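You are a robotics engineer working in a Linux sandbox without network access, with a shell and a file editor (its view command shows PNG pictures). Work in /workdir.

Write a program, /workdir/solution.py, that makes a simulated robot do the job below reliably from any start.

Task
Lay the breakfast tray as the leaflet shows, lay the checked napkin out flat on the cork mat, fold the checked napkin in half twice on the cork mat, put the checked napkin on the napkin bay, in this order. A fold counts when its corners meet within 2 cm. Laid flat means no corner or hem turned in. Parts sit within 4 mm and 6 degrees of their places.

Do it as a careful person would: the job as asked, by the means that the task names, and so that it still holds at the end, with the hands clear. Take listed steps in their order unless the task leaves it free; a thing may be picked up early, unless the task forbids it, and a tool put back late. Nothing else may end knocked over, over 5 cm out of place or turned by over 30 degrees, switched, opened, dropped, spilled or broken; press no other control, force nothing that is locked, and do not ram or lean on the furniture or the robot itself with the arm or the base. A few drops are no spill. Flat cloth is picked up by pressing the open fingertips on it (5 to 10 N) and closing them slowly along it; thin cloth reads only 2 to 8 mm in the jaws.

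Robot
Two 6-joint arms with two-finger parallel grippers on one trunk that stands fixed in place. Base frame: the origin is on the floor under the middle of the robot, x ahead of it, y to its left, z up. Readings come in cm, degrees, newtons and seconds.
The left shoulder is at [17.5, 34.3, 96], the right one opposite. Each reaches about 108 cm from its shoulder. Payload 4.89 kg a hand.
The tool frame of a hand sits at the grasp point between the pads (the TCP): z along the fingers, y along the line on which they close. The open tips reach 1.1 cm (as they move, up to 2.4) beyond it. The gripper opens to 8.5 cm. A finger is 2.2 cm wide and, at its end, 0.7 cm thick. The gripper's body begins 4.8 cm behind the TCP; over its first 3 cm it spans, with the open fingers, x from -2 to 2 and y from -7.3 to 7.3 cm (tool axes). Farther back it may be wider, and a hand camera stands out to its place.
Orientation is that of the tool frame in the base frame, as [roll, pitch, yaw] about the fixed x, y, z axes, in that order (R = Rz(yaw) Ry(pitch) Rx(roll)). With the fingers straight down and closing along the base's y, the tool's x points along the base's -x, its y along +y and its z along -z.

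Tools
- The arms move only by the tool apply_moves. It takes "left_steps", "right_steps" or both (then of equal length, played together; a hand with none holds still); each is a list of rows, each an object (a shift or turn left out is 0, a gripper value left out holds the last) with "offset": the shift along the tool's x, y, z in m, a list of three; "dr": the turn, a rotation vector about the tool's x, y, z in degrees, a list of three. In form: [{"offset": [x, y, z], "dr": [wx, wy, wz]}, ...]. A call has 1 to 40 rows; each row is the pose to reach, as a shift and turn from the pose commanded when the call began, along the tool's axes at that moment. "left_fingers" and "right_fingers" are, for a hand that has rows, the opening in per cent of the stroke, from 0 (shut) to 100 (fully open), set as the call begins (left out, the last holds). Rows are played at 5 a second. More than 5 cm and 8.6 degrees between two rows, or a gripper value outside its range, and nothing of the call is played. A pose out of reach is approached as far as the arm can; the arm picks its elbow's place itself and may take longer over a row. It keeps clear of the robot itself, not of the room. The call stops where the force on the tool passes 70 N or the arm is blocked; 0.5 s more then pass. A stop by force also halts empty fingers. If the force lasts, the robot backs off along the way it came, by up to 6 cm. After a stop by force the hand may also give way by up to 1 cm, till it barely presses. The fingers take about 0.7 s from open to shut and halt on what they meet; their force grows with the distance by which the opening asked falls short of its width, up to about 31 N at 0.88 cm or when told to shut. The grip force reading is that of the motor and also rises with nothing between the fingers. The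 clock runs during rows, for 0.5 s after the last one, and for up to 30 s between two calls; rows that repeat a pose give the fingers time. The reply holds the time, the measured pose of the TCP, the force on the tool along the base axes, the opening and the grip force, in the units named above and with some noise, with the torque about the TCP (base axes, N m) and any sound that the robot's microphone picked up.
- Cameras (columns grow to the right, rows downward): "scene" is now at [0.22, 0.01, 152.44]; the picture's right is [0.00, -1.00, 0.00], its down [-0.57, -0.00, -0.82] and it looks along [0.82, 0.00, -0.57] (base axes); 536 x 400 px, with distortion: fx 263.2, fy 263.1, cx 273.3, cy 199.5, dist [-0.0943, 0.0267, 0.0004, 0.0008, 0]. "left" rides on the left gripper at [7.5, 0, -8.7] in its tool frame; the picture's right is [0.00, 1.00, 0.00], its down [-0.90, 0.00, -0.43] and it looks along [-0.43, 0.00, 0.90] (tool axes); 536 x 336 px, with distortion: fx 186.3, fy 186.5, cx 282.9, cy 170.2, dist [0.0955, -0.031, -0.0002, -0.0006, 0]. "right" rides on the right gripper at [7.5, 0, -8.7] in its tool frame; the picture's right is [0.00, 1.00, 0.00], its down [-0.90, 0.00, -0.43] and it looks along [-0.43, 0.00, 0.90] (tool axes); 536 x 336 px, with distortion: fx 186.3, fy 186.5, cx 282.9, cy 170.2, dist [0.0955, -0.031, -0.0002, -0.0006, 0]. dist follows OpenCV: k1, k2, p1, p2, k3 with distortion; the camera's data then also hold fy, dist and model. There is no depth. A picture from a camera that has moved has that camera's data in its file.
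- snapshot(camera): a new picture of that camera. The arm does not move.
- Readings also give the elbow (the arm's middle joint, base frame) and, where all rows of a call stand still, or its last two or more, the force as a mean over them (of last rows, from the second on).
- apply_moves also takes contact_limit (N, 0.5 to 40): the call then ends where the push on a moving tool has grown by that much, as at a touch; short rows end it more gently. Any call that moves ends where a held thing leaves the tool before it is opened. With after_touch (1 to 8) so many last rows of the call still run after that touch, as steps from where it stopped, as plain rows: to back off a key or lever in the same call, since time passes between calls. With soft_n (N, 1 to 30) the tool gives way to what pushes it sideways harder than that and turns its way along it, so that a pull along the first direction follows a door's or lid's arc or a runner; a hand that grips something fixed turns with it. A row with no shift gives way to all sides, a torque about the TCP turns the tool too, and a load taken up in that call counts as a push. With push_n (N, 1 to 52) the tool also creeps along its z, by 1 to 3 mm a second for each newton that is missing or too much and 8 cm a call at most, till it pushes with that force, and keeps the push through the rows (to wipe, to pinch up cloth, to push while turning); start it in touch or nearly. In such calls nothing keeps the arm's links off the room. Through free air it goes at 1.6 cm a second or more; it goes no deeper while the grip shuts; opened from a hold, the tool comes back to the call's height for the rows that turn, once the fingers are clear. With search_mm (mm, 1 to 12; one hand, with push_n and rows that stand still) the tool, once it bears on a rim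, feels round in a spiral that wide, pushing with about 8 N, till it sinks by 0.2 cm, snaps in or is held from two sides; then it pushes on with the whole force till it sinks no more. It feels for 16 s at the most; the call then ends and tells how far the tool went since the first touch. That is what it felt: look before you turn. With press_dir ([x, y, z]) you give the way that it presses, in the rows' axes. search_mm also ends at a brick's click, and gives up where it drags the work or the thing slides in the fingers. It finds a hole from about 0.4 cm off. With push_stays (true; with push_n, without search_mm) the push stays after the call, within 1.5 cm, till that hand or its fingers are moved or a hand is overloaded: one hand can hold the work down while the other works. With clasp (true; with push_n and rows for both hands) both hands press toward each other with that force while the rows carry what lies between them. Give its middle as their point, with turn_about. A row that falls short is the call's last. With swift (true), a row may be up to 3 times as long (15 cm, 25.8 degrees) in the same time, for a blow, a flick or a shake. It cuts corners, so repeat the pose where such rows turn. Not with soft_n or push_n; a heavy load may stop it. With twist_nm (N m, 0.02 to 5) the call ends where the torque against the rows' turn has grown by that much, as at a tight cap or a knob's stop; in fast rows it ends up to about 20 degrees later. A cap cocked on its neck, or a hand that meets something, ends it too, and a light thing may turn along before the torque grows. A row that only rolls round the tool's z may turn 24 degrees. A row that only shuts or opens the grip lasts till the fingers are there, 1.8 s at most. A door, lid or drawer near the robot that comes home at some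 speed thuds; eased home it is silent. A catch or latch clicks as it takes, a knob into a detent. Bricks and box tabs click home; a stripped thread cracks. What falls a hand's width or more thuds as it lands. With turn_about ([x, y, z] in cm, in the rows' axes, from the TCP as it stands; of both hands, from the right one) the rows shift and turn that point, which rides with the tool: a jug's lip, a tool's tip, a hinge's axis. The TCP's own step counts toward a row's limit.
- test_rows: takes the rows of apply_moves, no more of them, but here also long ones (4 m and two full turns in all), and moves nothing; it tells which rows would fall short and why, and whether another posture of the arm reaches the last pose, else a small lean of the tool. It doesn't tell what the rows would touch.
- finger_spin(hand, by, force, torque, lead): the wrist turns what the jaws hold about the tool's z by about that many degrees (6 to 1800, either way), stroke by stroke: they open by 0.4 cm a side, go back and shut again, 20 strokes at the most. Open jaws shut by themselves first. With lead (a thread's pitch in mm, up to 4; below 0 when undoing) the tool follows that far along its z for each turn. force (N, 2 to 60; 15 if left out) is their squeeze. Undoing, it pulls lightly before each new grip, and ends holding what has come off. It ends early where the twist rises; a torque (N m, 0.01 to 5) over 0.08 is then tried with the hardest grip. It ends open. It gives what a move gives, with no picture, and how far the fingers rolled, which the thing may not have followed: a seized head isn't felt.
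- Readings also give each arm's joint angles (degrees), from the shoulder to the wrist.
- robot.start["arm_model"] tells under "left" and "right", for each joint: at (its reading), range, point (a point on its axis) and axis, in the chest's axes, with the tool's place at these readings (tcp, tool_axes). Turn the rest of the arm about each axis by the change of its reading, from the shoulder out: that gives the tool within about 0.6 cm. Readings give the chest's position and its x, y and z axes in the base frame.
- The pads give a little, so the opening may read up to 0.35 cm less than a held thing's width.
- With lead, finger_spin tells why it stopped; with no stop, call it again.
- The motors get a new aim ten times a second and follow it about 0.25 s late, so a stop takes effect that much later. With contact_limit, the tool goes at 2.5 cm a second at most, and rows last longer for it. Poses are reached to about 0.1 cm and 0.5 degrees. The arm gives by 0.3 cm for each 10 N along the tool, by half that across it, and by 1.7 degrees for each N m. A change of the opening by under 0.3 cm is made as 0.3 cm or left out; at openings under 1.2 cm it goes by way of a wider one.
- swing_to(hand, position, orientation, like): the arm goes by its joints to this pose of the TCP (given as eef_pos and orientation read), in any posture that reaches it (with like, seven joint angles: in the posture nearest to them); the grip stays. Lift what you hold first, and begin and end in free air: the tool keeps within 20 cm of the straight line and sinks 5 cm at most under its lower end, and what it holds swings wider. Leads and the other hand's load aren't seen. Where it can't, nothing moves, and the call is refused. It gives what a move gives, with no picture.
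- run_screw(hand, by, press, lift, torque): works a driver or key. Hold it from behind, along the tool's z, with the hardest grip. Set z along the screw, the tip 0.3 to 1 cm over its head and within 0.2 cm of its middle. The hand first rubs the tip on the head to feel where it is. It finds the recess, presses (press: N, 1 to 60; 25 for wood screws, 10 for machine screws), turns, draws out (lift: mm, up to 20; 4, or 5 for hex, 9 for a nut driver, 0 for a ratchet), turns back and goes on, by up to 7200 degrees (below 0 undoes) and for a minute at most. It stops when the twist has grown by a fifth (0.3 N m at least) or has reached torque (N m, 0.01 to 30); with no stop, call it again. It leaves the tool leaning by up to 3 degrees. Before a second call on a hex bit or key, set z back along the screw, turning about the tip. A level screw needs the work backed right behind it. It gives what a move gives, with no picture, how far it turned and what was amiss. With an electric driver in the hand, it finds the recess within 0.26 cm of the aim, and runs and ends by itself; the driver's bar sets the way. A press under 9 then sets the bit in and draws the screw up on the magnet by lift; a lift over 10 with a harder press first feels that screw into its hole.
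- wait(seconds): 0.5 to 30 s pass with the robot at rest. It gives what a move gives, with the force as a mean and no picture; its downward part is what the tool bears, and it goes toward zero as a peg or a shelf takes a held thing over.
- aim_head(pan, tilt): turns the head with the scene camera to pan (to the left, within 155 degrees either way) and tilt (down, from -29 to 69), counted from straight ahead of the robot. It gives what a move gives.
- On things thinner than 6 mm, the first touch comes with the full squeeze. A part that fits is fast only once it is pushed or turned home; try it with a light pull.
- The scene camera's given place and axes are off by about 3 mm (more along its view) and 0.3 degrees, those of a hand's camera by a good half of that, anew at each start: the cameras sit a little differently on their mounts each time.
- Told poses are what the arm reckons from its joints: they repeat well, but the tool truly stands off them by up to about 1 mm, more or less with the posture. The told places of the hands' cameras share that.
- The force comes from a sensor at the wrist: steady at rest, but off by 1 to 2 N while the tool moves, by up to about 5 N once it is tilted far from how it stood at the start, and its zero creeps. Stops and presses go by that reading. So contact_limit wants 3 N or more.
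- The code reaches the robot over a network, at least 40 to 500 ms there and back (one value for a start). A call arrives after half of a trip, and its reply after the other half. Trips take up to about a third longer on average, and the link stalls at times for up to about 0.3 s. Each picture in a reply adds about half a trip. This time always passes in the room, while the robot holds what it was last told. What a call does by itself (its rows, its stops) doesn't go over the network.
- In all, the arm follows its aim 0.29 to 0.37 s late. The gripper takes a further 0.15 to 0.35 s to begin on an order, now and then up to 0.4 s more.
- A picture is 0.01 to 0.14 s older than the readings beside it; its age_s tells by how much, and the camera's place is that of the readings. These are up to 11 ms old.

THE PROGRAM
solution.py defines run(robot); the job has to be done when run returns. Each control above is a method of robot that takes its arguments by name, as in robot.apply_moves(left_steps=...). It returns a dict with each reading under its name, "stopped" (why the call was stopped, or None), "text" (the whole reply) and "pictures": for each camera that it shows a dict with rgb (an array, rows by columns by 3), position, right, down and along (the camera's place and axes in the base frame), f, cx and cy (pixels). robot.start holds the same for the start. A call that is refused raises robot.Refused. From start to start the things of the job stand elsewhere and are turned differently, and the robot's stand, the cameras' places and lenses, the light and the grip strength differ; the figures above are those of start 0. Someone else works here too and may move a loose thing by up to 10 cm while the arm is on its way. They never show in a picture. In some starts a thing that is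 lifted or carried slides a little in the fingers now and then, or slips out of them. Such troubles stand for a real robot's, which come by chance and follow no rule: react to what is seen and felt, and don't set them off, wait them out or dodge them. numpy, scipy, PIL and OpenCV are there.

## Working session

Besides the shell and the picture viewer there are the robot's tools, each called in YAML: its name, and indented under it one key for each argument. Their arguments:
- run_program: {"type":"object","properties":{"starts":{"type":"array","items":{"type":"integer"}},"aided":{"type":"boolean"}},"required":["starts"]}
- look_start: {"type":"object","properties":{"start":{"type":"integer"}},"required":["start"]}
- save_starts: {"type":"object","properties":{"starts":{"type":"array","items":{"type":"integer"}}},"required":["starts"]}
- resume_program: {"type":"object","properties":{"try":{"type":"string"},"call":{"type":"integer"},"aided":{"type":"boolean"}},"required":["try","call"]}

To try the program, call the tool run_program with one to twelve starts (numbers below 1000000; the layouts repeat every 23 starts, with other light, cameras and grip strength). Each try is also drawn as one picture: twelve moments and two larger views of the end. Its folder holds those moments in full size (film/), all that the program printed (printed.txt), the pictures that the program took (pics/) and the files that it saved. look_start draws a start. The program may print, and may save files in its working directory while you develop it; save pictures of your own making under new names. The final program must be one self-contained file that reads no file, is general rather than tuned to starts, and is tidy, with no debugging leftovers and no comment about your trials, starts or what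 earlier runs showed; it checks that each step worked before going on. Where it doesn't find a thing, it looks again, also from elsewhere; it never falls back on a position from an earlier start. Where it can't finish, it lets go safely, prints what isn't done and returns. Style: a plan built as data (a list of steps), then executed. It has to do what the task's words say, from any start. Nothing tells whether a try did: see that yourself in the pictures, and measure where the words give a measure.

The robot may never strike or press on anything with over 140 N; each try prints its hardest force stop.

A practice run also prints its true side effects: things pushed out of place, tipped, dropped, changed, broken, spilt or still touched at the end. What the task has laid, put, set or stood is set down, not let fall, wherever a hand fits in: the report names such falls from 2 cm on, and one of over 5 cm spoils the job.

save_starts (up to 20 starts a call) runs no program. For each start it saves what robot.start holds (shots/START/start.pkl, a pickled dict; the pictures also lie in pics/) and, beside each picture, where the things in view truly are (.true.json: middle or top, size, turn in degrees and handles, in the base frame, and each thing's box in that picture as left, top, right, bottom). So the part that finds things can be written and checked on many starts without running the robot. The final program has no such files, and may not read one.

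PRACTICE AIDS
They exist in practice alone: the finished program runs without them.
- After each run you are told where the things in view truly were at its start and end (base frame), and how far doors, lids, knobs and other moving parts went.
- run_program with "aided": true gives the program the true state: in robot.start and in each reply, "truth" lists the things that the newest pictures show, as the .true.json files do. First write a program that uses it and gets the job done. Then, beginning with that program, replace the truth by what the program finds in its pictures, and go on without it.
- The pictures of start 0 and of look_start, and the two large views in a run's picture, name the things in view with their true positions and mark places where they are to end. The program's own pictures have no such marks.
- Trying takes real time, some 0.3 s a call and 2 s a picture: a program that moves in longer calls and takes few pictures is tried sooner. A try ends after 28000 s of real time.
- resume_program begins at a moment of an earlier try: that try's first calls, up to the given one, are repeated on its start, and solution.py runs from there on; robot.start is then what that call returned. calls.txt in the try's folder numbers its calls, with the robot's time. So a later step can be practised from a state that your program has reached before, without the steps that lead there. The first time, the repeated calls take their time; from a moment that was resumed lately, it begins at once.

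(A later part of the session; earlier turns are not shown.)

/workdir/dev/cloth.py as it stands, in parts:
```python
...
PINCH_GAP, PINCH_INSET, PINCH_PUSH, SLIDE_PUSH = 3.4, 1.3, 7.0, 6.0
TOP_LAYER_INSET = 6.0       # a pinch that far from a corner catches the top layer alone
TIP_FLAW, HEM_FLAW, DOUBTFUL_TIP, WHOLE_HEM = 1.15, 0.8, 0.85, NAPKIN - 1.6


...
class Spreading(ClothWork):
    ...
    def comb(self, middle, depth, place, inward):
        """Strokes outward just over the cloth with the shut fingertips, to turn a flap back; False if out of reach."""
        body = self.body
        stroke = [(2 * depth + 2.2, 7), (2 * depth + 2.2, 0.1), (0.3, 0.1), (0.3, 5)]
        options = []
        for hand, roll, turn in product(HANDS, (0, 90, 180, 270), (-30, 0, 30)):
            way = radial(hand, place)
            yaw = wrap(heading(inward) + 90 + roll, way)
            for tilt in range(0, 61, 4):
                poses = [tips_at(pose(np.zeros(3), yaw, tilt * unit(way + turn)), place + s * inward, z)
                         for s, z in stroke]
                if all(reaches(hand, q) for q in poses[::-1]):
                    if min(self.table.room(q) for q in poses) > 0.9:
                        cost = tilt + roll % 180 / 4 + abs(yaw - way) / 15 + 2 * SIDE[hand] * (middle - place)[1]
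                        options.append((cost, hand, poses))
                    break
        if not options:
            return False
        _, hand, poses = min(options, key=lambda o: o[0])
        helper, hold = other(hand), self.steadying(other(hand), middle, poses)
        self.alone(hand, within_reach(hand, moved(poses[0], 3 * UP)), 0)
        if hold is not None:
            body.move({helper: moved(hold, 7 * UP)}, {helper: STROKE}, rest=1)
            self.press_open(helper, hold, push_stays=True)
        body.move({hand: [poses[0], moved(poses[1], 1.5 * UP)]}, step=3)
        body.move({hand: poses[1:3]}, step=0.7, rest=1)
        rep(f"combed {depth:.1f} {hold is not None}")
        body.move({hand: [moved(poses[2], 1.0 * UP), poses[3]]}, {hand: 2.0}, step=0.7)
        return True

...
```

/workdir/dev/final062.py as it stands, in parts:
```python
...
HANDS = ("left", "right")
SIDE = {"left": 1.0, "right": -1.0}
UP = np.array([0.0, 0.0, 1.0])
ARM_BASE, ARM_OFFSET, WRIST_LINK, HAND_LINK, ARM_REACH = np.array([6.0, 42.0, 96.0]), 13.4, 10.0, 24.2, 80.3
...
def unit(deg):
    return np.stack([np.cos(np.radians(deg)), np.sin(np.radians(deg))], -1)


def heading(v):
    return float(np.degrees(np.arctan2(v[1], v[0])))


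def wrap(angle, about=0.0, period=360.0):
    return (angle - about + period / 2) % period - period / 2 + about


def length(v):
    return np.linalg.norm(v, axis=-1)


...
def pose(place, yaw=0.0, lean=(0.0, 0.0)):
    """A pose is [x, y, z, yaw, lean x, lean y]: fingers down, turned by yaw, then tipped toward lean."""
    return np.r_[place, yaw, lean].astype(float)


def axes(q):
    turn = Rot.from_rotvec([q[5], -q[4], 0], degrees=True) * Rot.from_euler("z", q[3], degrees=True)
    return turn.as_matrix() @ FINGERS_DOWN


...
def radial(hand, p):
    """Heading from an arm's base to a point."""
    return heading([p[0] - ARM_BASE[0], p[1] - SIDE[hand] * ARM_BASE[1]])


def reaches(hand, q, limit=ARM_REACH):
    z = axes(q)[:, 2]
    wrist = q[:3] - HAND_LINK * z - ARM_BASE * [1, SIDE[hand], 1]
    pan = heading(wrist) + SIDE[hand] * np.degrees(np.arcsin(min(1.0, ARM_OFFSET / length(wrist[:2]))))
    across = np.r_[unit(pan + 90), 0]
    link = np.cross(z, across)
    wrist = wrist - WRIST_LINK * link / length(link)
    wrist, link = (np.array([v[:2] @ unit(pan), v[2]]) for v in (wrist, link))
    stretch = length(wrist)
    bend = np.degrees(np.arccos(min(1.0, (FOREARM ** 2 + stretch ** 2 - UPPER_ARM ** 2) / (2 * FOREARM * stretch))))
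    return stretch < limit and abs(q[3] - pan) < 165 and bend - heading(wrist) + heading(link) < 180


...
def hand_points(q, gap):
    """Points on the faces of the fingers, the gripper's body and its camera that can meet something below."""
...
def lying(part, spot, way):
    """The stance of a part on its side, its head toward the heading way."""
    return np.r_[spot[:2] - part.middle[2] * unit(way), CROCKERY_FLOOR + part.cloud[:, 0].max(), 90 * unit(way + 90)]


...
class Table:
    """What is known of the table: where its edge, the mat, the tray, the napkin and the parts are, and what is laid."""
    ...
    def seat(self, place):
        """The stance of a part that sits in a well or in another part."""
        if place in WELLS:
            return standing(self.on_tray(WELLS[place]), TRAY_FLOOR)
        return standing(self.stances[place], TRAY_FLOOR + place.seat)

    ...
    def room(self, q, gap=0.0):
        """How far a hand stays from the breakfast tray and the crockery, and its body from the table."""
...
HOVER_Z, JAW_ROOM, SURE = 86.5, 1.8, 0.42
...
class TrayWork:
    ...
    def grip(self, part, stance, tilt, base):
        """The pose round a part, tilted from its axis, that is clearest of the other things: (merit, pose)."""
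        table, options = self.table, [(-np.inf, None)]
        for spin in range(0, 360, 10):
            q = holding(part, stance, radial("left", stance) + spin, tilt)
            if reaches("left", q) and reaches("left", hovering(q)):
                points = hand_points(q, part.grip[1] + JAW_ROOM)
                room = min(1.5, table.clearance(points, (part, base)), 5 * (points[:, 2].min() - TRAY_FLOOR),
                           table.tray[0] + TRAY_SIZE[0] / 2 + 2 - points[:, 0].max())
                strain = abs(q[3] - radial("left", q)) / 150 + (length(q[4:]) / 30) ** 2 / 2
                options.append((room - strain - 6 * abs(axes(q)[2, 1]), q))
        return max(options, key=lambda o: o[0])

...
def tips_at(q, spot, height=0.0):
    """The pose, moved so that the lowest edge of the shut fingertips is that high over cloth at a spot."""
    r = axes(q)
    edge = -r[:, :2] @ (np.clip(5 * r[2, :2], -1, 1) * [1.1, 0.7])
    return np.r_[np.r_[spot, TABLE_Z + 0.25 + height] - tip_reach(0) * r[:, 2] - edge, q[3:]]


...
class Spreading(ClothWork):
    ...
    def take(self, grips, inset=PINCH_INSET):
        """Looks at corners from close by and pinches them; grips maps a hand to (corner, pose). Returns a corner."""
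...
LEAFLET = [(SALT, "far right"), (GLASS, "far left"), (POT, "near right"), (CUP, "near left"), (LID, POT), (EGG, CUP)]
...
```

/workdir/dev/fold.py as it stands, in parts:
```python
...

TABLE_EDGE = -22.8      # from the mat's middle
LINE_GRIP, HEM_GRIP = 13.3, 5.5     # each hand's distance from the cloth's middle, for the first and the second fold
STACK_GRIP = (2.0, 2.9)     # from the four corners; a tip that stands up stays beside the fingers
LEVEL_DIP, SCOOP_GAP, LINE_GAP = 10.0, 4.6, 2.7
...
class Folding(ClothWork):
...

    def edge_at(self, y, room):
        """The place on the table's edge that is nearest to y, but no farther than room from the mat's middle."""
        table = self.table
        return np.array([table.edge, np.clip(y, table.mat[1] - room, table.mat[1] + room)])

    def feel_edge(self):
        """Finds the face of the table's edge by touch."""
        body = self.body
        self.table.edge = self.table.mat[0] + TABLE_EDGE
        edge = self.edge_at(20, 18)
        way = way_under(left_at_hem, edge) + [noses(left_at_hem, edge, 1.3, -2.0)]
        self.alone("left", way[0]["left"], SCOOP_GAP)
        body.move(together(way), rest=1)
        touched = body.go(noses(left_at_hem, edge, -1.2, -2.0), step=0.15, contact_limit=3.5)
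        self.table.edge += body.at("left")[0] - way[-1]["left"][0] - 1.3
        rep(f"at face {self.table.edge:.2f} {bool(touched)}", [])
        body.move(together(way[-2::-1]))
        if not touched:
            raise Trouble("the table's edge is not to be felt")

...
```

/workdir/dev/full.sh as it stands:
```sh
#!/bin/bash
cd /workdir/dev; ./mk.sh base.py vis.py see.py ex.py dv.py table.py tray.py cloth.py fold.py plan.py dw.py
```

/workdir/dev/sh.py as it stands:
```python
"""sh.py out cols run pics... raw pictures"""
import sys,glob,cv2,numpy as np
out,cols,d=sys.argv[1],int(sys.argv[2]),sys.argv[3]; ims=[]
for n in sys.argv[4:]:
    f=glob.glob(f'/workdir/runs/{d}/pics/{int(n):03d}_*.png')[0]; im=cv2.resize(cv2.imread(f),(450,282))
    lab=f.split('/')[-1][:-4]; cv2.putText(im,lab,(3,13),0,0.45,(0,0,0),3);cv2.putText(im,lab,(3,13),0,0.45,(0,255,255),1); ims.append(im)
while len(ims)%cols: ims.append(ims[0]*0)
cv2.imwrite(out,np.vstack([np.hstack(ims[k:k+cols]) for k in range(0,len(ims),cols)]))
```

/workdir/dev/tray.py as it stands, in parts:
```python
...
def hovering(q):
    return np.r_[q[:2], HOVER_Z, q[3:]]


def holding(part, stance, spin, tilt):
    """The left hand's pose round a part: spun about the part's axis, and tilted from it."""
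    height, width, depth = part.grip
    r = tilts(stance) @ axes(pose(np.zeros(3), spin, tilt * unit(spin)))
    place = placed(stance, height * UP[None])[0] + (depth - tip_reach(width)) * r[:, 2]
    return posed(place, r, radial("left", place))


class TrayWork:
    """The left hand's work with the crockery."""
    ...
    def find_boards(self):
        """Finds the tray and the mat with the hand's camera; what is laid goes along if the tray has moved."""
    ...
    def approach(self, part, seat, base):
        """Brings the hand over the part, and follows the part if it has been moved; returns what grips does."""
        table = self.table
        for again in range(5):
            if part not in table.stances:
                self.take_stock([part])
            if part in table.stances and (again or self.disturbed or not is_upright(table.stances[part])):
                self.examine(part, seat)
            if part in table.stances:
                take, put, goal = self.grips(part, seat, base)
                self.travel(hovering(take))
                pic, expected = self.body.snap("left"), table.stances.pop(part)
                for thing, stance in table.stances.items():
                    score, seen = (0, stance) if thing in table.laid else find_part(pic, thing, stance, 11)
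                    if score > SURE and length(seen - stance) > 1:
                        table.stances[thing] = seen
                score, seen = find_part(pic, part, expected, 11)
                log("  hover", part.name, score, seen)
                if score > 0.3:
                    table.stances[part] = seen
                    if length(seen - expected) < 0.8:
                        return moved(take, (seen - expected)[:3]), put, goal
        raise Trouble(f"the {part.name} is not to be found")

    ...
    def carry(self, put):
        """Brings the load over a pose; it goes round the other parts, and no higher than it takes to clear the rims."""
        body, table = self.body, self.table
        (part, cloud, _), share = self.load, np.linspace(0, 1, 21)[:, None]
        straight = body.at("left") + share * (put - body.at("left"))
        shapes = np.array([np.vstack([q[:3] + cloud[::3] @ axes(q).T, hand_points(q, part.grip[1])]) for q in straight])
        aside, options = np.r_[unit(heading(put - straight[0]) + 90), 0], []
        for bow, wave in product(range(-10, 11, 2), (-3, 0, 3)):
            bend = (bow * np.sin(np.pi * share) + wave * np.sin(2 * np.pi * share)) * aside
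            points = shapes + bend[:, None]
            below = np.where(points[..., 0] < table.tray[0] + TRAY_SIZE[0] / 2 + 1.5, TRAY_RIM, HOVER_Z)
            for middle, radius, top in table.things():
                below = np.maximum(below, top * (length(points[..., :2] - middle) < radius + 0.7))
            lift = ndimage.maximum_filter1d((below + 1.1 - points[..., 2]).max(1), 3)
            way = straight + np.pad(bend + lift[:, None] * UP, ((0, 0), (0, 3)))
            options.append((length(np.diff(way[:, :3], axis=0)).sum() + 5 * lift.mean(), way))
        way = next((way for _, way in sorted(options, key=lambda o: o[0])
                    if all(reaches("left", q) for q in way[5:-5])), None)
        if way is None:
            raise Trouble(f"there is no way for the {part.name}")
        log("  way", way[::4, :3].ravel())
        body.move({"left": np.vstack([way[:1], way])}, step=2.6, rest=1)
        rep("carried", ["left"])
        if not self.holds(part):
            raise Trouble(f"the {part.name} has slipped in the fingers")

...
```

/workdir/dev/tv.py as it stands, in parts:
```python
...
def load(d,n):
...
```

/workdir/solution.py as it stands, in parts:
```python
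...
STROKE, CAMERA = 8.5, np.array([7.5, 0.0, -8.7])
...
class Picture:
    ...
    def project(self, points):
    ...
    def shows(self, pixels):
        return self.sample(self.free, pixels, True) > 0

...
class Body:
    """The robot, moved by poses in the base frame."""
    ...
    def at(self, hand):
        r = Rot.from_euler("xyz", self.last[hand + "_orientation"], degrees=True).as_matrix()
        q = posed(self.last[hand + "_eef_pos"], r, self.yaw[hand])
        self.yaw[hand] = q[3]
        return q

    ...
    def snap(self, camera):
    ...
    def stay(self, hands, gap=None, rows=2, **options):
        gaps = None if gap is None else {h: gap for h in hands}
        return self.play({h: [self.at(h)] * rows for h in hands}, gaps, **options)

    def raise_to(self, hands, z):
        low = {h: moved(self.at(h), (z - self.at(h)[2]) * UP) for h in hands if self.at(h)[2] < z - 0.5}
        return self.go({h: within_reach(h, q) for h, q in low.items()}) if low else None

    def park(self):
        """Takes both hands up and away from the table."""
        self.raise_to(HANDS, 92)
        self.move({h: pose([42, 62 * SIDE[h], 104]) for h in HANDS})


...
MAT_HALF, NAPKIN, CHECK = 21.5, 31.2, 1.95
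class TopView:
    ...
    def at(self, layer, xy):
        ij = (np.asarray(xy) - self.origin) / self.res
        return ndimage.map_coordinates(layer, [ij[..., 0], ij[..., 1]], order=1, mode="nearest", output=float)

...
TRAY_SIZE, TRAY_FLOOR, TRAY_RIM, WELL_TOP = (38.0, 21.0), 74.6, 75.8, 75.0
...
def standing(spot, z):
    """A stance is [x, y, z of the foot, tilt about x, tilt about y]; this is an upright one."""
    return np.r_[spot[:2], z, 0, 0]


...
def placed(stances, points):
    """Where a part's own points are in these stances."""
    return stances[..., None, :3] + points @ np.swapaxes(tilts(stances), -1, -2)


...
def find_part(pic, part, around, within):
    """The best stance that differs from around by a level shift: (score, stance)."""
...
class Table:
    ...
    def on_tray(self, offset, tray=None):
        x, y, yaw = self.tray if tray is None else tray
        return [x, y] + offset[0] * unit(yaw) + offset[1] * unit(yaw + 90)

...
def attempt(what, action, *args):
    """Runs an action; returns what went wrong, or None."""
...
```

View /tmp/a.png

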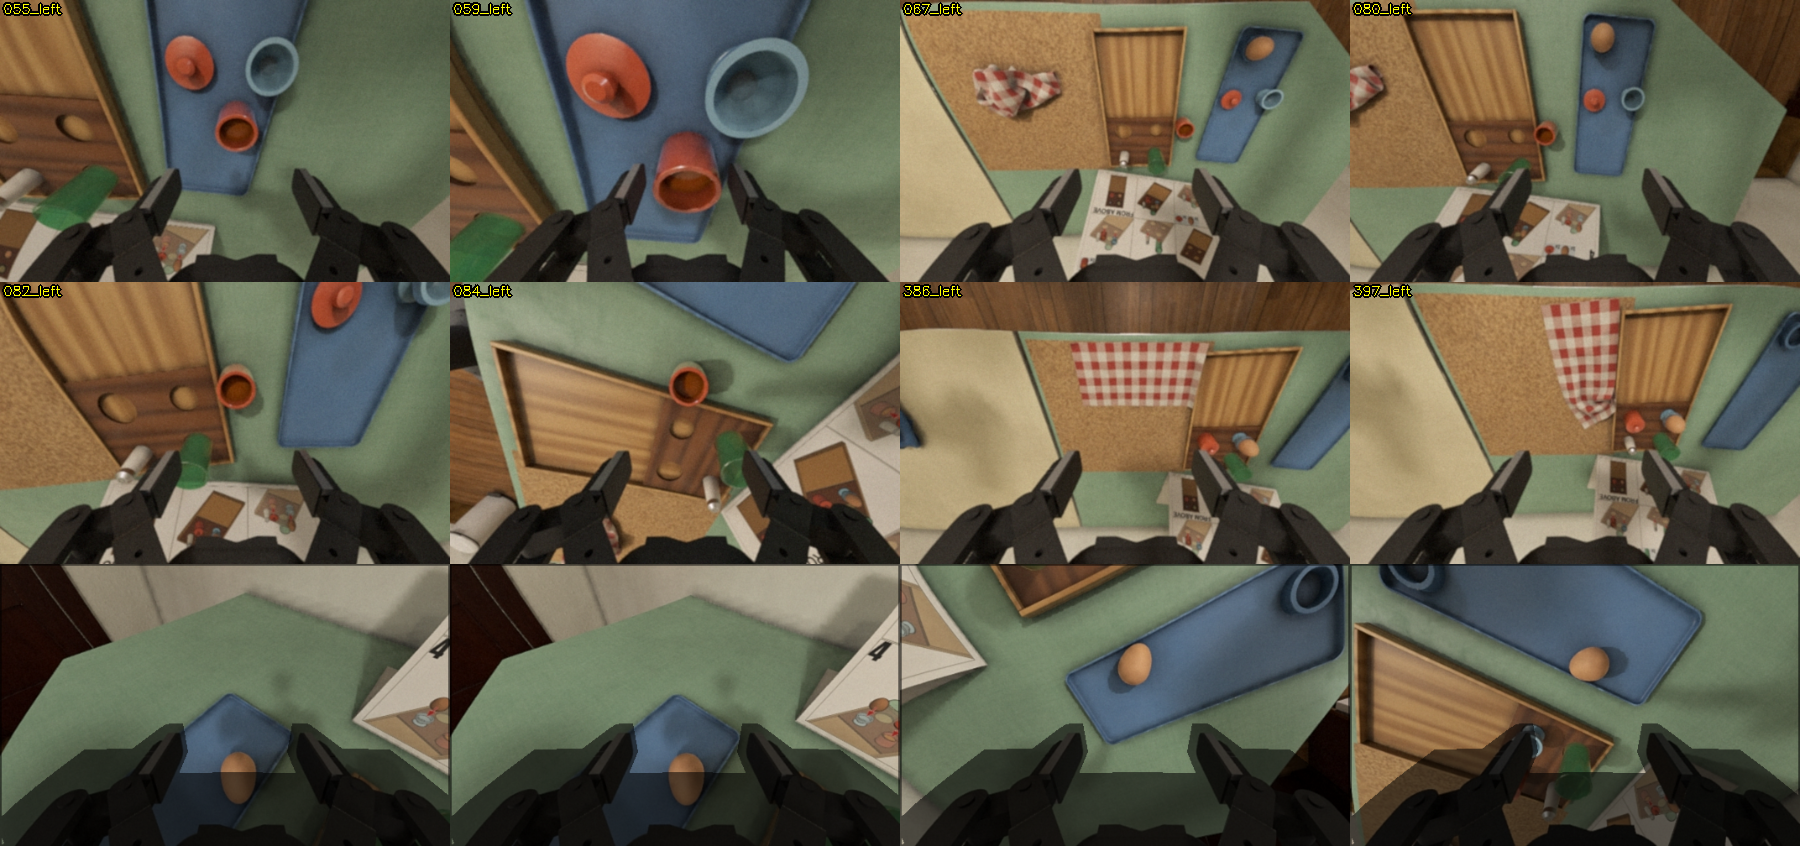

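```bash
cd /workdir/dev; cat > t31.py <<'E'
import glob,numpy as np
from itertools import product
from tv import S,load
from S import *
np.set_printoptions(precision=1,suppress=True,linewidth=150)
M=np.array([90,-12.])
fs=[f.split('/')[-1][:5] for f in sorted(glob.glob('/workdir/runs/062_start1027/pics/*_[lr]*.png'))]
print([f for f in fs if 240<int(f[:3])<272])
def wrist1(hand,q):
    z=axes(q)[:,2]; w=q[:3]-HAND_LINK*z; b=w-ARM_BASE*[1,SIDE[hand],1]
    pan=heading(b)+SIDE[hand]*np.degrees(np.arcsin(min(1,ARM_OFFSET/length(b[:2])))); ac=np.r_[unit(pan+90),0]
    l=np.cross(z,ac); return w-WRIST_LINK*l/length(l), ac
for ty in (22.5,17.8):
  T=Table(); T.mat=M; T.tray=np.array([90,ty,0])
  for p,pl in LEAFLET: T.stances[p]=T.seat(pl)
  for place,inward in (([103.2,0.9],unit(-135)),([105,1],unit(-135)),([97,1],unit(-90)),([103,-5],unit(180))):
    place=np.array(place); depth=1.2; middle=np.array([87.5,-14.5])
    stroke=[(2*depth+2.2,7),(2*depth+2.2,0.1),(0.3,0.1),(0.3,5)]; options=[]
    for hand,roll,turn in product(HANDS,(0,90,180,270),(-30,0,30)):
        way=radial(hand,place); yaw=wrap(heading(inward)+90+roll,way)
        for tilt in range(0,61,4):
            poses=[tips_at(pose(np.zeros(3),yaw,tilt*unit(way+turn)),place+s*inward,z) for s,z in stroke]
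            if all(reaches(hand,q) for q in poses[::-1]):
                if min(T.room(q) for q in poses)>0.9:
                    options.append((tilt+roll%180/4+abs(yaw-way)/15+2*SIDE[hand]*(middle-place)[1],hand,tilt,roll,turn,poses))
                break
    o=min(options,key=lambda o:o[0]); print(ty,place,o[1:5],'wrist1',*wrist1(o[1],o[5][1]))
E
python3 t31.py; python3 - <<'E'
import pickle,numpy as np
s=pickle.load(open('/workdir/shots/0/start.pkl','rb'))
m=s['arm_model']['left']
print(m if not isinstance(m,dict) else {k:v for k,v in m.items()})
E
python3 sh.py /tmp/a.png 4 062_start1027 242 $(ls ../runs/062_start1027/pics | grep png | cut -c1-3 | awk '$1>242 && $1<270')
```

```text
['242_r', '245_l', '256_l', '269_r']
22.5 [103.2   0.9] ('left', 44, 0, 0) wrist1 [77.   6.8 87.5] [0.3 1.  0. ]
22.5 [105   1] ('left', 56, 180, 0) wrist1 [76.7  7.7 82. ] [0.3 1.  0. ]
22.5 [97  1] ('left', 32, 0, 0) wrist1 [77.   4.3 92.3] [0.3 0.9 0. ]
22.5 [103  -5] ('right', 36, 180, 0) wrist1 [ 76.4 -11.4  90.6] [-0.2  1.   0. ]
17.8 [103.2   0.9] ('left', 44, 180, 0) wrist1 [77.   6.8 87.5] [0.3 1.  0. ]
17.8 [105   1] ('left', 56, 180, 0) wrist1 [76.7  7.7 82. ] [0.3 1.  0. ]
17.8 [97  1] ('left', 32, 0, 0) wrist1 [77.   4.3 92.3] [0.3 0.9 0. ]
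17.8 [103  -5] ('right', 36, 180, 0) wrist1 [ 76.4 -11.4  90.6] [-0.2  1.   0. ]
{'at': [-56.06, -18.05, 0.0, 116.81, 98.78, 90.01, -56.1], 'range': [[-170.0, 170.0], [-95.0, 112.0], [0.0, 0.0], [2.0, 164.0], [-66.0, 273.0], [-170.0, 170.0], [-175.0, 175.0]], 'point': [[6.0, 42.0, 0.0], [17.45, 34.3, 0.0], [17.45, 34.3, 0.0], [-0.77, 30.68, 40.41], [20.86, 62.83, 34.44], [31.4, 55.74, 34.44], [36.98, 64.04, 24.45]], 'axis': [[0.0, 0.0, -1.0], [-0.8297, 0.5583, 0.0], [0.0, 0.0, 0.0], [-0.8297, 0.5583, 0.0], [0.8297, -0.5583, 0.0], [0.5583, 0.8297, 0.0005], [-0.0002, -0.0005, 1.0]], 'slides': [False, False, False, False, False, False, False], 'tcp': [36.98, 64.04, 10.24], 'tool_axes': [[-1.0, 0.0006, -0.0002], [0.0006, 1.0, 0.0005], [0.0002, 0.0005, -1.0]]}
```

View /workdir/runs/062_start1027/film/05_435s.png

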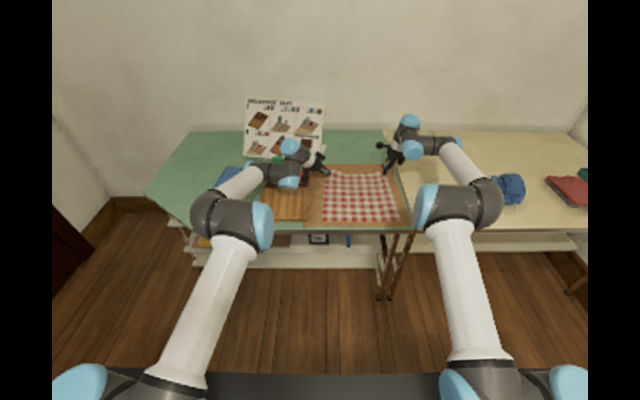

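```bash
cd /workdir/dev; python3 - <<'E'
s=open('cloth.py').read()
s=s.replace("for tilt in range(0, 61, 4):","for tilt in range(0, COMB_TILT + 1, 4):")
s=s.replace('''TOP_LAYER_INSET = 6.0       # a pinch that far from a corner catches the top layer alone
''','''TOP_LAYER_INSET = 6.0       # a pinch that far from a corner catches the top layer alone
COMB_TILT = 52              # with more, the wrist comes down to the table
''')
open('cloth.py','w').write(s)
s=open('fold.py').read()
old=s[s.index('    def edge_at'):s.index('    def feel_edge')]
s=s.replace(old,'''    def edge_at(self, y, room):
        """The place on the table's edge nearest to y; room is the play from the mat's middle if the tray leaves it."""
        table = self.table
        crowding = max(0.0, table.mat[1] + MAT_HALF + TRAY_GAP - table.on_tray([-12, -TRAY_SIZE[1] / 2])[1])
        return np.array([table.edge, np.clip(y, table.mat[1] - room, table.mat[1] + room - crowding)])

''')
s=s.replace('''TABLE_EDGE = -22.8      # from the mat's middle
''','''TABLE_EDGE = -22.8      # from the mat's middle
TRAY_GAP = 2.0          # the room that the work needs between the mat's side and the tray
''')
open('fold.py','w').write(s)
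s=open('tray.py').read()
s=s.replace('''                score, seen = find_part(pic, part, expected, 11)
''','''                hidden = pic.shows(pic.project(placed(expected, part.cloud))).mean() < 0.75
                score, seen = (1.0, expected) if hidden else find_part(pic, part, expected, 11)
''')
s=s.replace("(below + 1.1 - points[..., 2])","(below + 1.6 - points[..., 2])").replace("way])}, step=2.6, rest=1)","way])}, step=2.2, rest=1)")
open('tray.py','w').write(s)
E
python3 fin.py; cp ../solution.py clean.py
cat > x7.py <<'E'


def run(robot):
    body, table = Body(robot), Table()
    w = TrayWork(body, table)
    body.stay(["left"], STROKE, rows=4)
    body.raise_to(["left"], 92)
    w.find_boards()
    for part, place in LEAFLET[:5]:
        table.stances[part] = table.seat(place); table.laid[part] = place
    w.disturbed = True
    for k in range(4):
        m = attempt("egg", w.lay, *LEAFLET[5])
        print(k, m, body.last["t"])
        if m is None: break
        attempt("let go", w.set_free)
    body.park()
E
cat clean.py x7.py > ../solution.py
cat > t32.py <<'E'
# how often is an upright part 'hidden' at the hover pose?
import numpy as np,json,glob,cv2
from tv import S
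j=json.load(open('/workdir/runs/062_start1029/pics/136_left.json'))
C=np.array([[0,1,0],[-0.902,0,-0.431],[-0.431,0,0.902]])
for part in S.PARTS:
  o=[]
  for tilt in (0,8,16,24,32,40):
    row=[]
    for spin in (0,180):
      st=S.standing([88,48],74.4); q=S.hovering(S.holding(part,st,spin,tilt)); r=S.axes(q); R=C@r.T
      d=dict(j,rgb=np.zeros((336,536,3)),position=q[:3]+r@S.CAMERA,right=R[0],down=R[1],along=R[2])
      p=S.Picture(d,[(q,8.5)],np.zeros(3)); row.append(round(float(p.shows(p.project(S.placed(st,part.cloud))).mean()),2))
    o.append(row[0])
  print(part.name,o)
E
python3 t32.py; sed -n 84,92p ../runs/062_start1029/calls.txt
```

```text
unused ['_']
undefined []
1811 lines; over 120: 0 over 130: 0
salt shaker [1.0, 1.0, 1.0, 1.0, 1.0, 1.0]
juice glass [1.0, 1.0, 1.0, 1.0, 1.0, 1.0]
egg cup [1.0, 1.0, 1.0, 1.0, 1.0, 1.0]
marmalade pot [1.0, 1.0, 1.0, 1.0, 1.0, 1.0]
boiled egg [1.0, 1.0, 1.0, 1.0, 1.0, 1.0]
marmalade pot lid [1.0, 1.0, 1.0, 1.0, 1.0, 1.0]
84 158.8 s apply_moves
85 158.8 s snapshot
86 161.0 s apply_moves
87 163.1 s apply_moves
88 165.0 s apply_moves
89 166.1 s apply_moves
90 168.8 s apply_moves
91 168.9 s snapshot
92 171.2 s apply_moves
```

resume_program:
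  try: "062_start1029"
  call: 89

```text
start 1029: the program ran to its end; ended at 374 s after 98 calls; force stops 0; side effects: none; picture: runs/063_start1029/film.png
truly, at the start (base frame, cm): juice glass middle [98.9, 54.9, 78.2], turned 4.0 degrees; salt shaker middle [94.3, 48.1, 77.6], turned 4.0 degrees; marmalade pot middle [88.4, 54.5, 76.6], turned 4.0 degrees; egg cup middle [78.2, 54.1, 76.3], turned 4.0 degrees; marmalade pot lid middle [83.3, 48.2, 75.8], turned 4.0 degrees; boiled egg middle [71.8, 47.7, 77.5], turned 4.0 degrees; checked napkin middle [81.4, -12.1, 76.0], its own corners [[75.5, -11.5, 74.1], [86.2, -18.6, 74.1], [77.9, -12.5, 79.0], [72.6, -4.4, 74.1]], 17% lying open; cork mat top [85.0, -7.0, 74.0], turned -90.0 degrees; napkin bay top [76.6, 27.5, 74.6], turned -90.0 degrees; crockery tray middle [85.6, 51.6, 75.0], turned -86.0 degrees; breakfast tray middle [85.0, 27.5, 74.9], turned -90.0 degrees
truly, at the end (base frame, cm): juice glass middle [99.4, 32.3, 78.4], turned -10.0 degrees; salt shaker middle [99.6, 22.2, 77.8], turned -12.0 degrees; marmalade pot middle [91.1, 22.5, 76.8], turned -19.0 degrees; egg cup middle [90.7, 32.5, 76.5], turned -12.0 degrees; marmalade pot lid middle [91.0, 22.6, 79.8], turned -14.0 degrees; boiled egg middle [93.2, 47.8, 76.4], turned -91.0 degrees; checked napkin middle [81.4, -12.1, 76.0], its own corners [[75.5, -11.5, 74.1], [86.2, -18.6, 74.1], [77.9, -12.5, 79.0], [72.6, -4.4, 74.1]], 17% lying open; cork mat top [85.0, -7.0, 74.0], turned -90.0 degrees; napkin bay top [76.6, 27.5, 74.6], turned -90.0 degrees
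egg: the fingers met something on the way to the boiled egg
0 the fingers met something on the way to the boiled egg 220.6
egg: the fingers met something on the way to the boiled egg
1 the fingers met something on the way to the boiled egg 268.5
egg: the fingers met something on the way to the boiled egg
2 the fingers met something on the way to the boiled egg 316.6
egg: the fingers met something on the way to the boiled egg
3 the fingers met something on the way to the boiled egg 366.1
```

```bash
cd /workdir/dev; cat > x7.py <<'E'


def run(robot):
    np.set_printoptions(precision=2,suppress=True,linewidth=150)
    body, table = Body(robot), Table()
    w = TrayWork(body, table)
    body.stay(["left"], STROKE, rows=4)
    body.raise_to(["left"], 92)
    w.find_boards()
    for part, place in LEAFLET[:5]:
        table.stances[part] = table.seat(place); table.laid[part] = place
    w.disturbed = True
    g0 = w.grips
    def grips(*a):
        r = g0(*a); print("grips", table.stances[a[0]], *r); return r
    w.grips = grips
    for k in range(1):
        m = attempt("egg", w.lay, *LEAFLET[5])
        print(k, m, body.last["t"], body.at("left"), body.last["left_ft_force"], body.last["left_moment"], body.last["stopped"])
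        body.snap("left"); body.snap("scene")
        if m is None: break
        attempt("let go", w.set_free)
    body.park()
E
cat clean.py x7.py > ../solution.py
```

```text
(no output)
```

resume_program:
  try: "062_start1029"
  call: 89

```text
start 1029: the program ran to its end; ended at 229 s after 34 calls; force stops 0; side effects: none; picture: runs/064_start1029/film.png
truly, at the start (base frame, cm): juice glass middle [98.9, 54.9, 78.2], turned 4.0 degrees; salt shaker middle [94.3, 48.1, 77.6], turned 4.0 degrees; marmalade pot middle [88.4, 54.5, 76.6], turned 4.0 degrees; egg cup middle [78.2, 54.1, 76.3], turned 4.0 degrees; marmalade pot lid middle [83.3, 48.2, 75.8], turned 4.0 degrees; boiled egg middle [71.8, 47.7, 77.5], turned 4.0 degrees; checked napkin middle [81.4, -12.1, 76.0], its own corners [[75.5, -11.5, 74.1], [86.2, -18.6, 74.1], [77.9, -12.5, 79.0], [72.6, -4.4, 74.1]], 17% lying open; cork mat top [85.0, -7.0, 74.0], turned -90.0 degrees; napkin bay top [76.6, 27.5, 74.6], turned -90.0 degrees; crockery tray middle [85.6, 51.6, 75.0], turned -86.0 degrees; breakfast tray middle [85.0, 27.5, 74.9], turned -90.0 degrees
truly, at the end (base frame, cm): juice glass middle [99.4, 32.3, 78.4], turned -10.0 degrees; salt shaker middle [99.6, 22.2, 77.8], turned -12.0 degrees; marmalade pot middle [91.1, 22.5, 76.8], turned -19.0 degrees; egg cup middle [90.7, 32.5, 76.5], turned -12.0 degrees; marmalade pot lid middle [91.0, 22.6, 79.8], turned -14.0 degrees; boiled egg middle [93.2, 47.8, 76.4], turned -91.0 degrees; checked napkin middle [81.4, -12.1, 76.0], its own corners [[75.5, -11.5, 74.1], [86.2, -18.6, 74.1], [77.9, -12.5, 79.0], [72.6, -4.4, 74.1]], 17% lying open; cork mat top [85.0, -7.0, 74.0], turned -90.0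 degrees; napkin bay top [76.6, 27.5, 74.6], turned -90.0 degrees
grips [ 95.04  49.72  77.19  72.87 -75.36] [  92.45   47.24   77.44 -135.68   44.27   41.73] [89.55 32.68 80.5  -6.36 43.73 -4.88] [90.7  32.55 77.1   0.    0.  ]
egg: the fingers met something on the way to the boiled egg
0 the fingers met something on the way to the boiled egg 221.2 [  92.79   47.24   80.34 -135.27   45.13   42.01] [0.2, 1.0, -0.2] [-0.07, 0.07, -0.16] stopped in row 16 (left hand): the arm was blocked (forearm on something outside); the commanded pose is now the measured one
```

```bash
cd /workdir/dev; python3 - <<'E'
s=open('base.py').read()
a=s.index('def reaches('); b=s.index('    wrist, link = (np.array(')
s=s[:a]+'''def posture(hand, q):
    """Where the wrist begins (from the arm's base), the way of its link, and the heading of the arm's plane."""
    z = axes(q)[:, 2]
    wrist = q[:3] - HAND_LINK * z - ARM_BASE * [1, SIDE[hand], 1]
    pan = heading(wrist) + SIDE[hand] * np.degrees(np.arcsin(min(1.0, ARM_OFFSET / length(wrist[:2]))))
    link = np.cross(z, np.r_[unit(pan + 90), 0])
    return wrist - WRIST_LINK * link / length(link), link, pan


def forearm_points(hand, q):
    """Points a little under the forearm's end, which comes low when the hand leans far."""
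    wrist, _, pan = posture(hand, q)
    outward = SIDE[hand] * np.r_[unit(pan + 90), 0]
    return ARM_BASE * [1, SIDE[hand], 1] + wrist + np.outer([-3, 3, 9, 15], outward) - 10.5 * UP


def reaches(hand, q, limit=ARM_REACH):
    wrist, link, pan = posture(hand, q)
'''+s[b:]
open('base.py','w').write(s)
s=open('tray.py').read()
s=s.replace("points = hand_points(q, part.grip[1] + JAW_ROOM)\n","points = np.vstack([hand_points(q, part.grip[1] + JAW_ROOM), forearm_points(\"left\", q)])\n")
open('tray.py','w').write(s)
s=open('cloth.py').read()
s=s.replace("COMB_TILT = 52              # with more, the wrist comes down to the table","COMB_TILT = 48              # with more, the forearm comes down to the table")
open('cloth.py','w').write(s)
E
python3 fin.py; cp ../solution.py clean.py
cat > t33.py <<'E'
import numpy as np,importlib.util,sys
from tv import S
sp=importlib.util.spec_from_file_location('O','/workdir/dev/final062.py'); O=importlib.util.module_from_spec(sp); sys.modules['O']=O; sp.loader.exec_module(O)
np.set_printoptions(precision=1,suppress=True,linewidth=150)
def mk(S,M,laid,others):
    T=S.Table(); T.mat=np.array(M,float); T.tray=np.r_[T.mat+[0,34.5],0]
    for i,(p,pl) in enumerate(S.LEAFLET):
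        if i<laid: T.stances[p]=T.seat(pl)
        else: T.stances[p]=S.standing(T.mat+others[i],74.4)
    return T
oth=[(8.3,52.5),(13.5,59),(3,59.3),(-5,58.8),(-0.5,52.3),(-14,54)]
for M in ((85,-7),(90,-12),(85,3)):
  for i in range(6):
    r=[]
    for X in (O,S):
        T=mk(X,M,i,oth); p,pl=X.LEAFLET[i]; r.append(np.r_[tuple(X.TrayWork(None,T).grips(p,T.seat(pl),pl)[:2])])
    if np.abs(r[0]-r[1]).max()>1e-6: print('differs',M,i,*r)
T=mk(S,(85,-7),5,oth); w=S.TrayWork(None,T)
for st in [np.array([95.04,49.72,77.19,72.87,-75.36])]+[S.lying(S.EGG,np.array([93,48.]),a) for a in range(0,360,45)]:
    T.stances[S.EGG]=st; take,put,goal=w.grips(S.EGG,T.seat(S.CUP),S.CUP)
    print(take,put,'lean',S.length(take[4:]).round(),S.length(put[4:]).round(),'low',S.forearm_points('left',take)[0,2].round(1),S.forearm_points('left',put)[0,2].round(1),goal[3:])
E
python3 t33.py; sed -i 's/for k in range(1):/for k in range(3):/' x7.py; cat clean.py x7.py > ../solution.py
```

```text
unused ['_']
undefined []
1822 lines; over 120: 0 over 130: 0
[  92.6   47.4   77.7 -135.8   35.7   33.3] [89.3 32.6 80.2 -6.4 55.6 -6.3] lean 49.0 56.0 low 76.5 75.0 [0. 0.]
[92.4 47.9 78.2 -0.  -0.   4.1] [  76.9   28.    78.2 -120.     0.4   -0.2] lean 4.0 0.0 low 91.7 91.9 [ 77.9 -45. ]
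[92.5 47.6 78.2 45.   1.6 -1.6] [  76.9   28.    78.2 -120.     0.4   -0.2] lean 2.0 0.0 low 91.7 91.9 [ 77.9 -45. ]
[ 92.9  48.8  77.5  86.    5.4 -54.1] [89.7 32.6 80.7 -6.4 35.8 -4. ] lean 54.0 36.0 low 85.5 83.9 [0. 0.]
[ 92.4  48.5  77.5 133.8  39.4 -37. ] [89.7 32.6 80.7 -6.4 35.8 -4. ] lean 54.0 36.0 low 76.8 83.9 [0. 0.]
[92.3 48.1 77.6  1.8 50.  -2.8] [ 90.6  33.6  80.6  93.6   2.5 -39.9] lean 50.0 40.0 low 75.2 90.1 [0. 0.]
[  92.5   47.5   77.6 -134.9   35.4   35.3] [89.6 32.6 80.6 -6.4 39.7 -4.5] lean 50.0 40.0 low 76.0 82.3 [0. 0.]
[ 93.1  47.2  77.5 -92.2  -2.9  54. ] [89.7 32.6 80.7 -6.4 35.8 -4. ] lean 54.0 36.0 low 82.1 83.9 [0. 0.]
[ 92.6  48.4  78.2 135.    0.2   0.2] [77.2 27.5 78.2 -0.  -0.   1.2] lean 0.0 1.0 low 91.9 91.9 [ -0. -90.]
```

resume_program:
  try: "062_start1029"
  call: 89

```text
start 1029: the program ran to its end; ended at 257 s after 47 calls; force stops 0; side effects: none; picture: runs/065_start1029/film.png
truly, at the start (base frame, cm): juice glass middle [98.9, 54.9, 78.2], turned 4.0 degrees; salt shaker middle [94.3, 48.1, 77.6], turned 4.0 degrees; marmalade pot middle [88.4, 54.5, 76.6], turned 4.0 degrees; egg cup middle [78.2, 54.1, 76.3], turned 4.0 degrees; marmalade pot lid middle [83.3, 48.2, 75.8], turned 4.0 degrees; boiled egg middle [71.8, 47.7, 77.5], turned 4.0 degrees; checked napkin middle [81.4, -12.1, 76.0], its own corners [[75.5, -11.5, 74.1], [86.2, -18.6, 74.1], [77.9, -12.5, 79.0], [72.6, -4.4, 74.1]], 17% lying open; cork mat top [85.0, -7.0, 74.0], turned -90.0 degrees; napkin bay top [76.6, 27.5, 74.6], turned -90.0 degrees; crockery tray middle [85.6, 51.6, 75.0], turned -86.0 degrees; breakfast tray middle [85.0, 27.5, 74.9], turned -90.0 degrees
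truly, at the end (base frame, cm): juice glass middle [99.4, 32.3, 78.4], turned -10.0 degrees; salt shaker middle [99.6, 22.2, 77.8], turned -12.0 degrees; marmalade pot middle [91.1, 22.5, 76.8], turned -19.0 degrees; egg cup middle [90.7, 32.5, 76.5], turned -12.0 degrees; marmalade pot lid middle [91.0, 22.6, 79.8], turned -14.0 degrees; boiled egg middle [90.7, 32.5, 79.9], turned 157.0 degrees; checked napkin middle [81.4, -12.1, 76.0], its own corners [[75.5, -11.5, 74.1], [86.2, -18.6, 74.1], [77.9, -12.5, 79.0], [72.6, -4.4, 74.1]], 17% lying open; cork mat top [85.0, -7.0, 74.0], turned -90.0 degrees; napkin bay top [76.6, 27.5, 74.6], turned -90.0 degrees
grips [ 95.02  49.66  77.31  74.37 -77.66] [  92.55   47.32   77.68 -136.06   37.98   34.84] [89.3  32.71 80.23 -6.37 55.65 -6.21] [90.68 32.55 77.1   0.    0.  ]
0 None 249.2 [93.26 36.96 89.27 58.9  -3.1  -5.14] [-0.2, -0.1, 0.3] [0.03, -0.03, 0.01] None
```

```bash
cd /workdir/dev; python3 fin.py; cp ../solution.py final066.py; wc ../solution.py; python3 -c "import ast;ast.parse(open('/workdir/solution.py').read())"; diff final062.py final066.py
```

```text
unused ['_']
undefined []
1822 lines; over 120: 0 over 130: 0
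 1821 11925 94162 ../solution.py
91c91,92
< def reaches(hand, q, limit=ARM_REACH):
---
> def posture(hand, q):
>     """Where the wrist begins (from the arm's base), the way of its link, and the heading of the arm's plane."""
95,97c96,108
<     across = np.r_[unit(pan + 90), 0]
<     link = np.cross(z, across)
<     wrist = wrist - WRIST_LINK * link / length(link)
---
>     link = np.cross(z, np.r_[unit(pan + 90), 0])
>     return wrist - WRIST_LINK * link / length(link), link, pan
> 
> 
> def forearm_points(hand, q):
>     """Points a little under the forearm's end, which comes low when the hand leans far."""
>     wrist, _, pan = posture(hand, q)
>     outward = SIDE[hand] * np.r_[unit(pan + 90), 0]
>     return ARM_BASE * [1, SIDE[hand], 1] + wrist + np.outer([-3, 3, 9, 15], outward) - 10.5 * UP
> 
> 
> def reaches(hand, q, limit=ARM_REACH):
>     wrist, link, pan = posture(hand, q)
941c952
<                 points = hand_points(q, part.grip[1] + JAW_ROOM)
---
>                 points = np.vstack([hand_points(q, part.grip[1] + JAW_ROOM), forearm_points("left", q)])
980c991,992
<                 score, seen = find_part(pic, part, expected, 11)
---
>                 hidden = pic.shows(pic.project(placed(expected, part.cloud))).mean() < 0.75
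>                 score, seen = (1.0, expected) if hidden else find_part(pic, part, expected, 11)
1020c1032
<             lift = ndimage.maximum_filter1d((below + 1.1 - points[..., 2]).max(1), 3)
---
>             lift = ndimage.maximum_filter1d((below + 1.6 - points[..., 2]).max(1), 3)
1027c1039
<         body.move({"left": np.vstack([way[:1], way])}, step=2.6, rest=1)
---
>         body.move({"left": np.vstack([way[:1], way])}, step=2.2, rest=1)
1098a1111
> COMB_TILT = 48              # with more, the forearm comes down to the table
1408c1421
<             for tilt in range(0, 61, 4):
---
>             for tilt in range(0, COMB_TILT + 1, 4):
1512a1526
> TRAY_GAP = 2.0          # the room that the work needs between the mat's side and the tray
1578c1592
<         """The place on the table's edge that is nearest to y, but no farther than room from the mat's middle."""
---
>         """The place on the table's edge nearest to y; room is the play from the mat's middle if the tray leaves it."""
1580c1594,1595
<         return np.array([table.edge, np.clip(y, table.mat[1] - room, table.mat[1] + room)])
---
>         crowding = max(0.0, table.mat[1] + MAT_HALF + TRAY_GAP - table.on_tray([-12, -TRAY_SIZE[1] / 2])[1])
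>         return np.array([table.edge, np.clip(y, table.mat[1] - room, table.mat[1] + room - crowding)])
```

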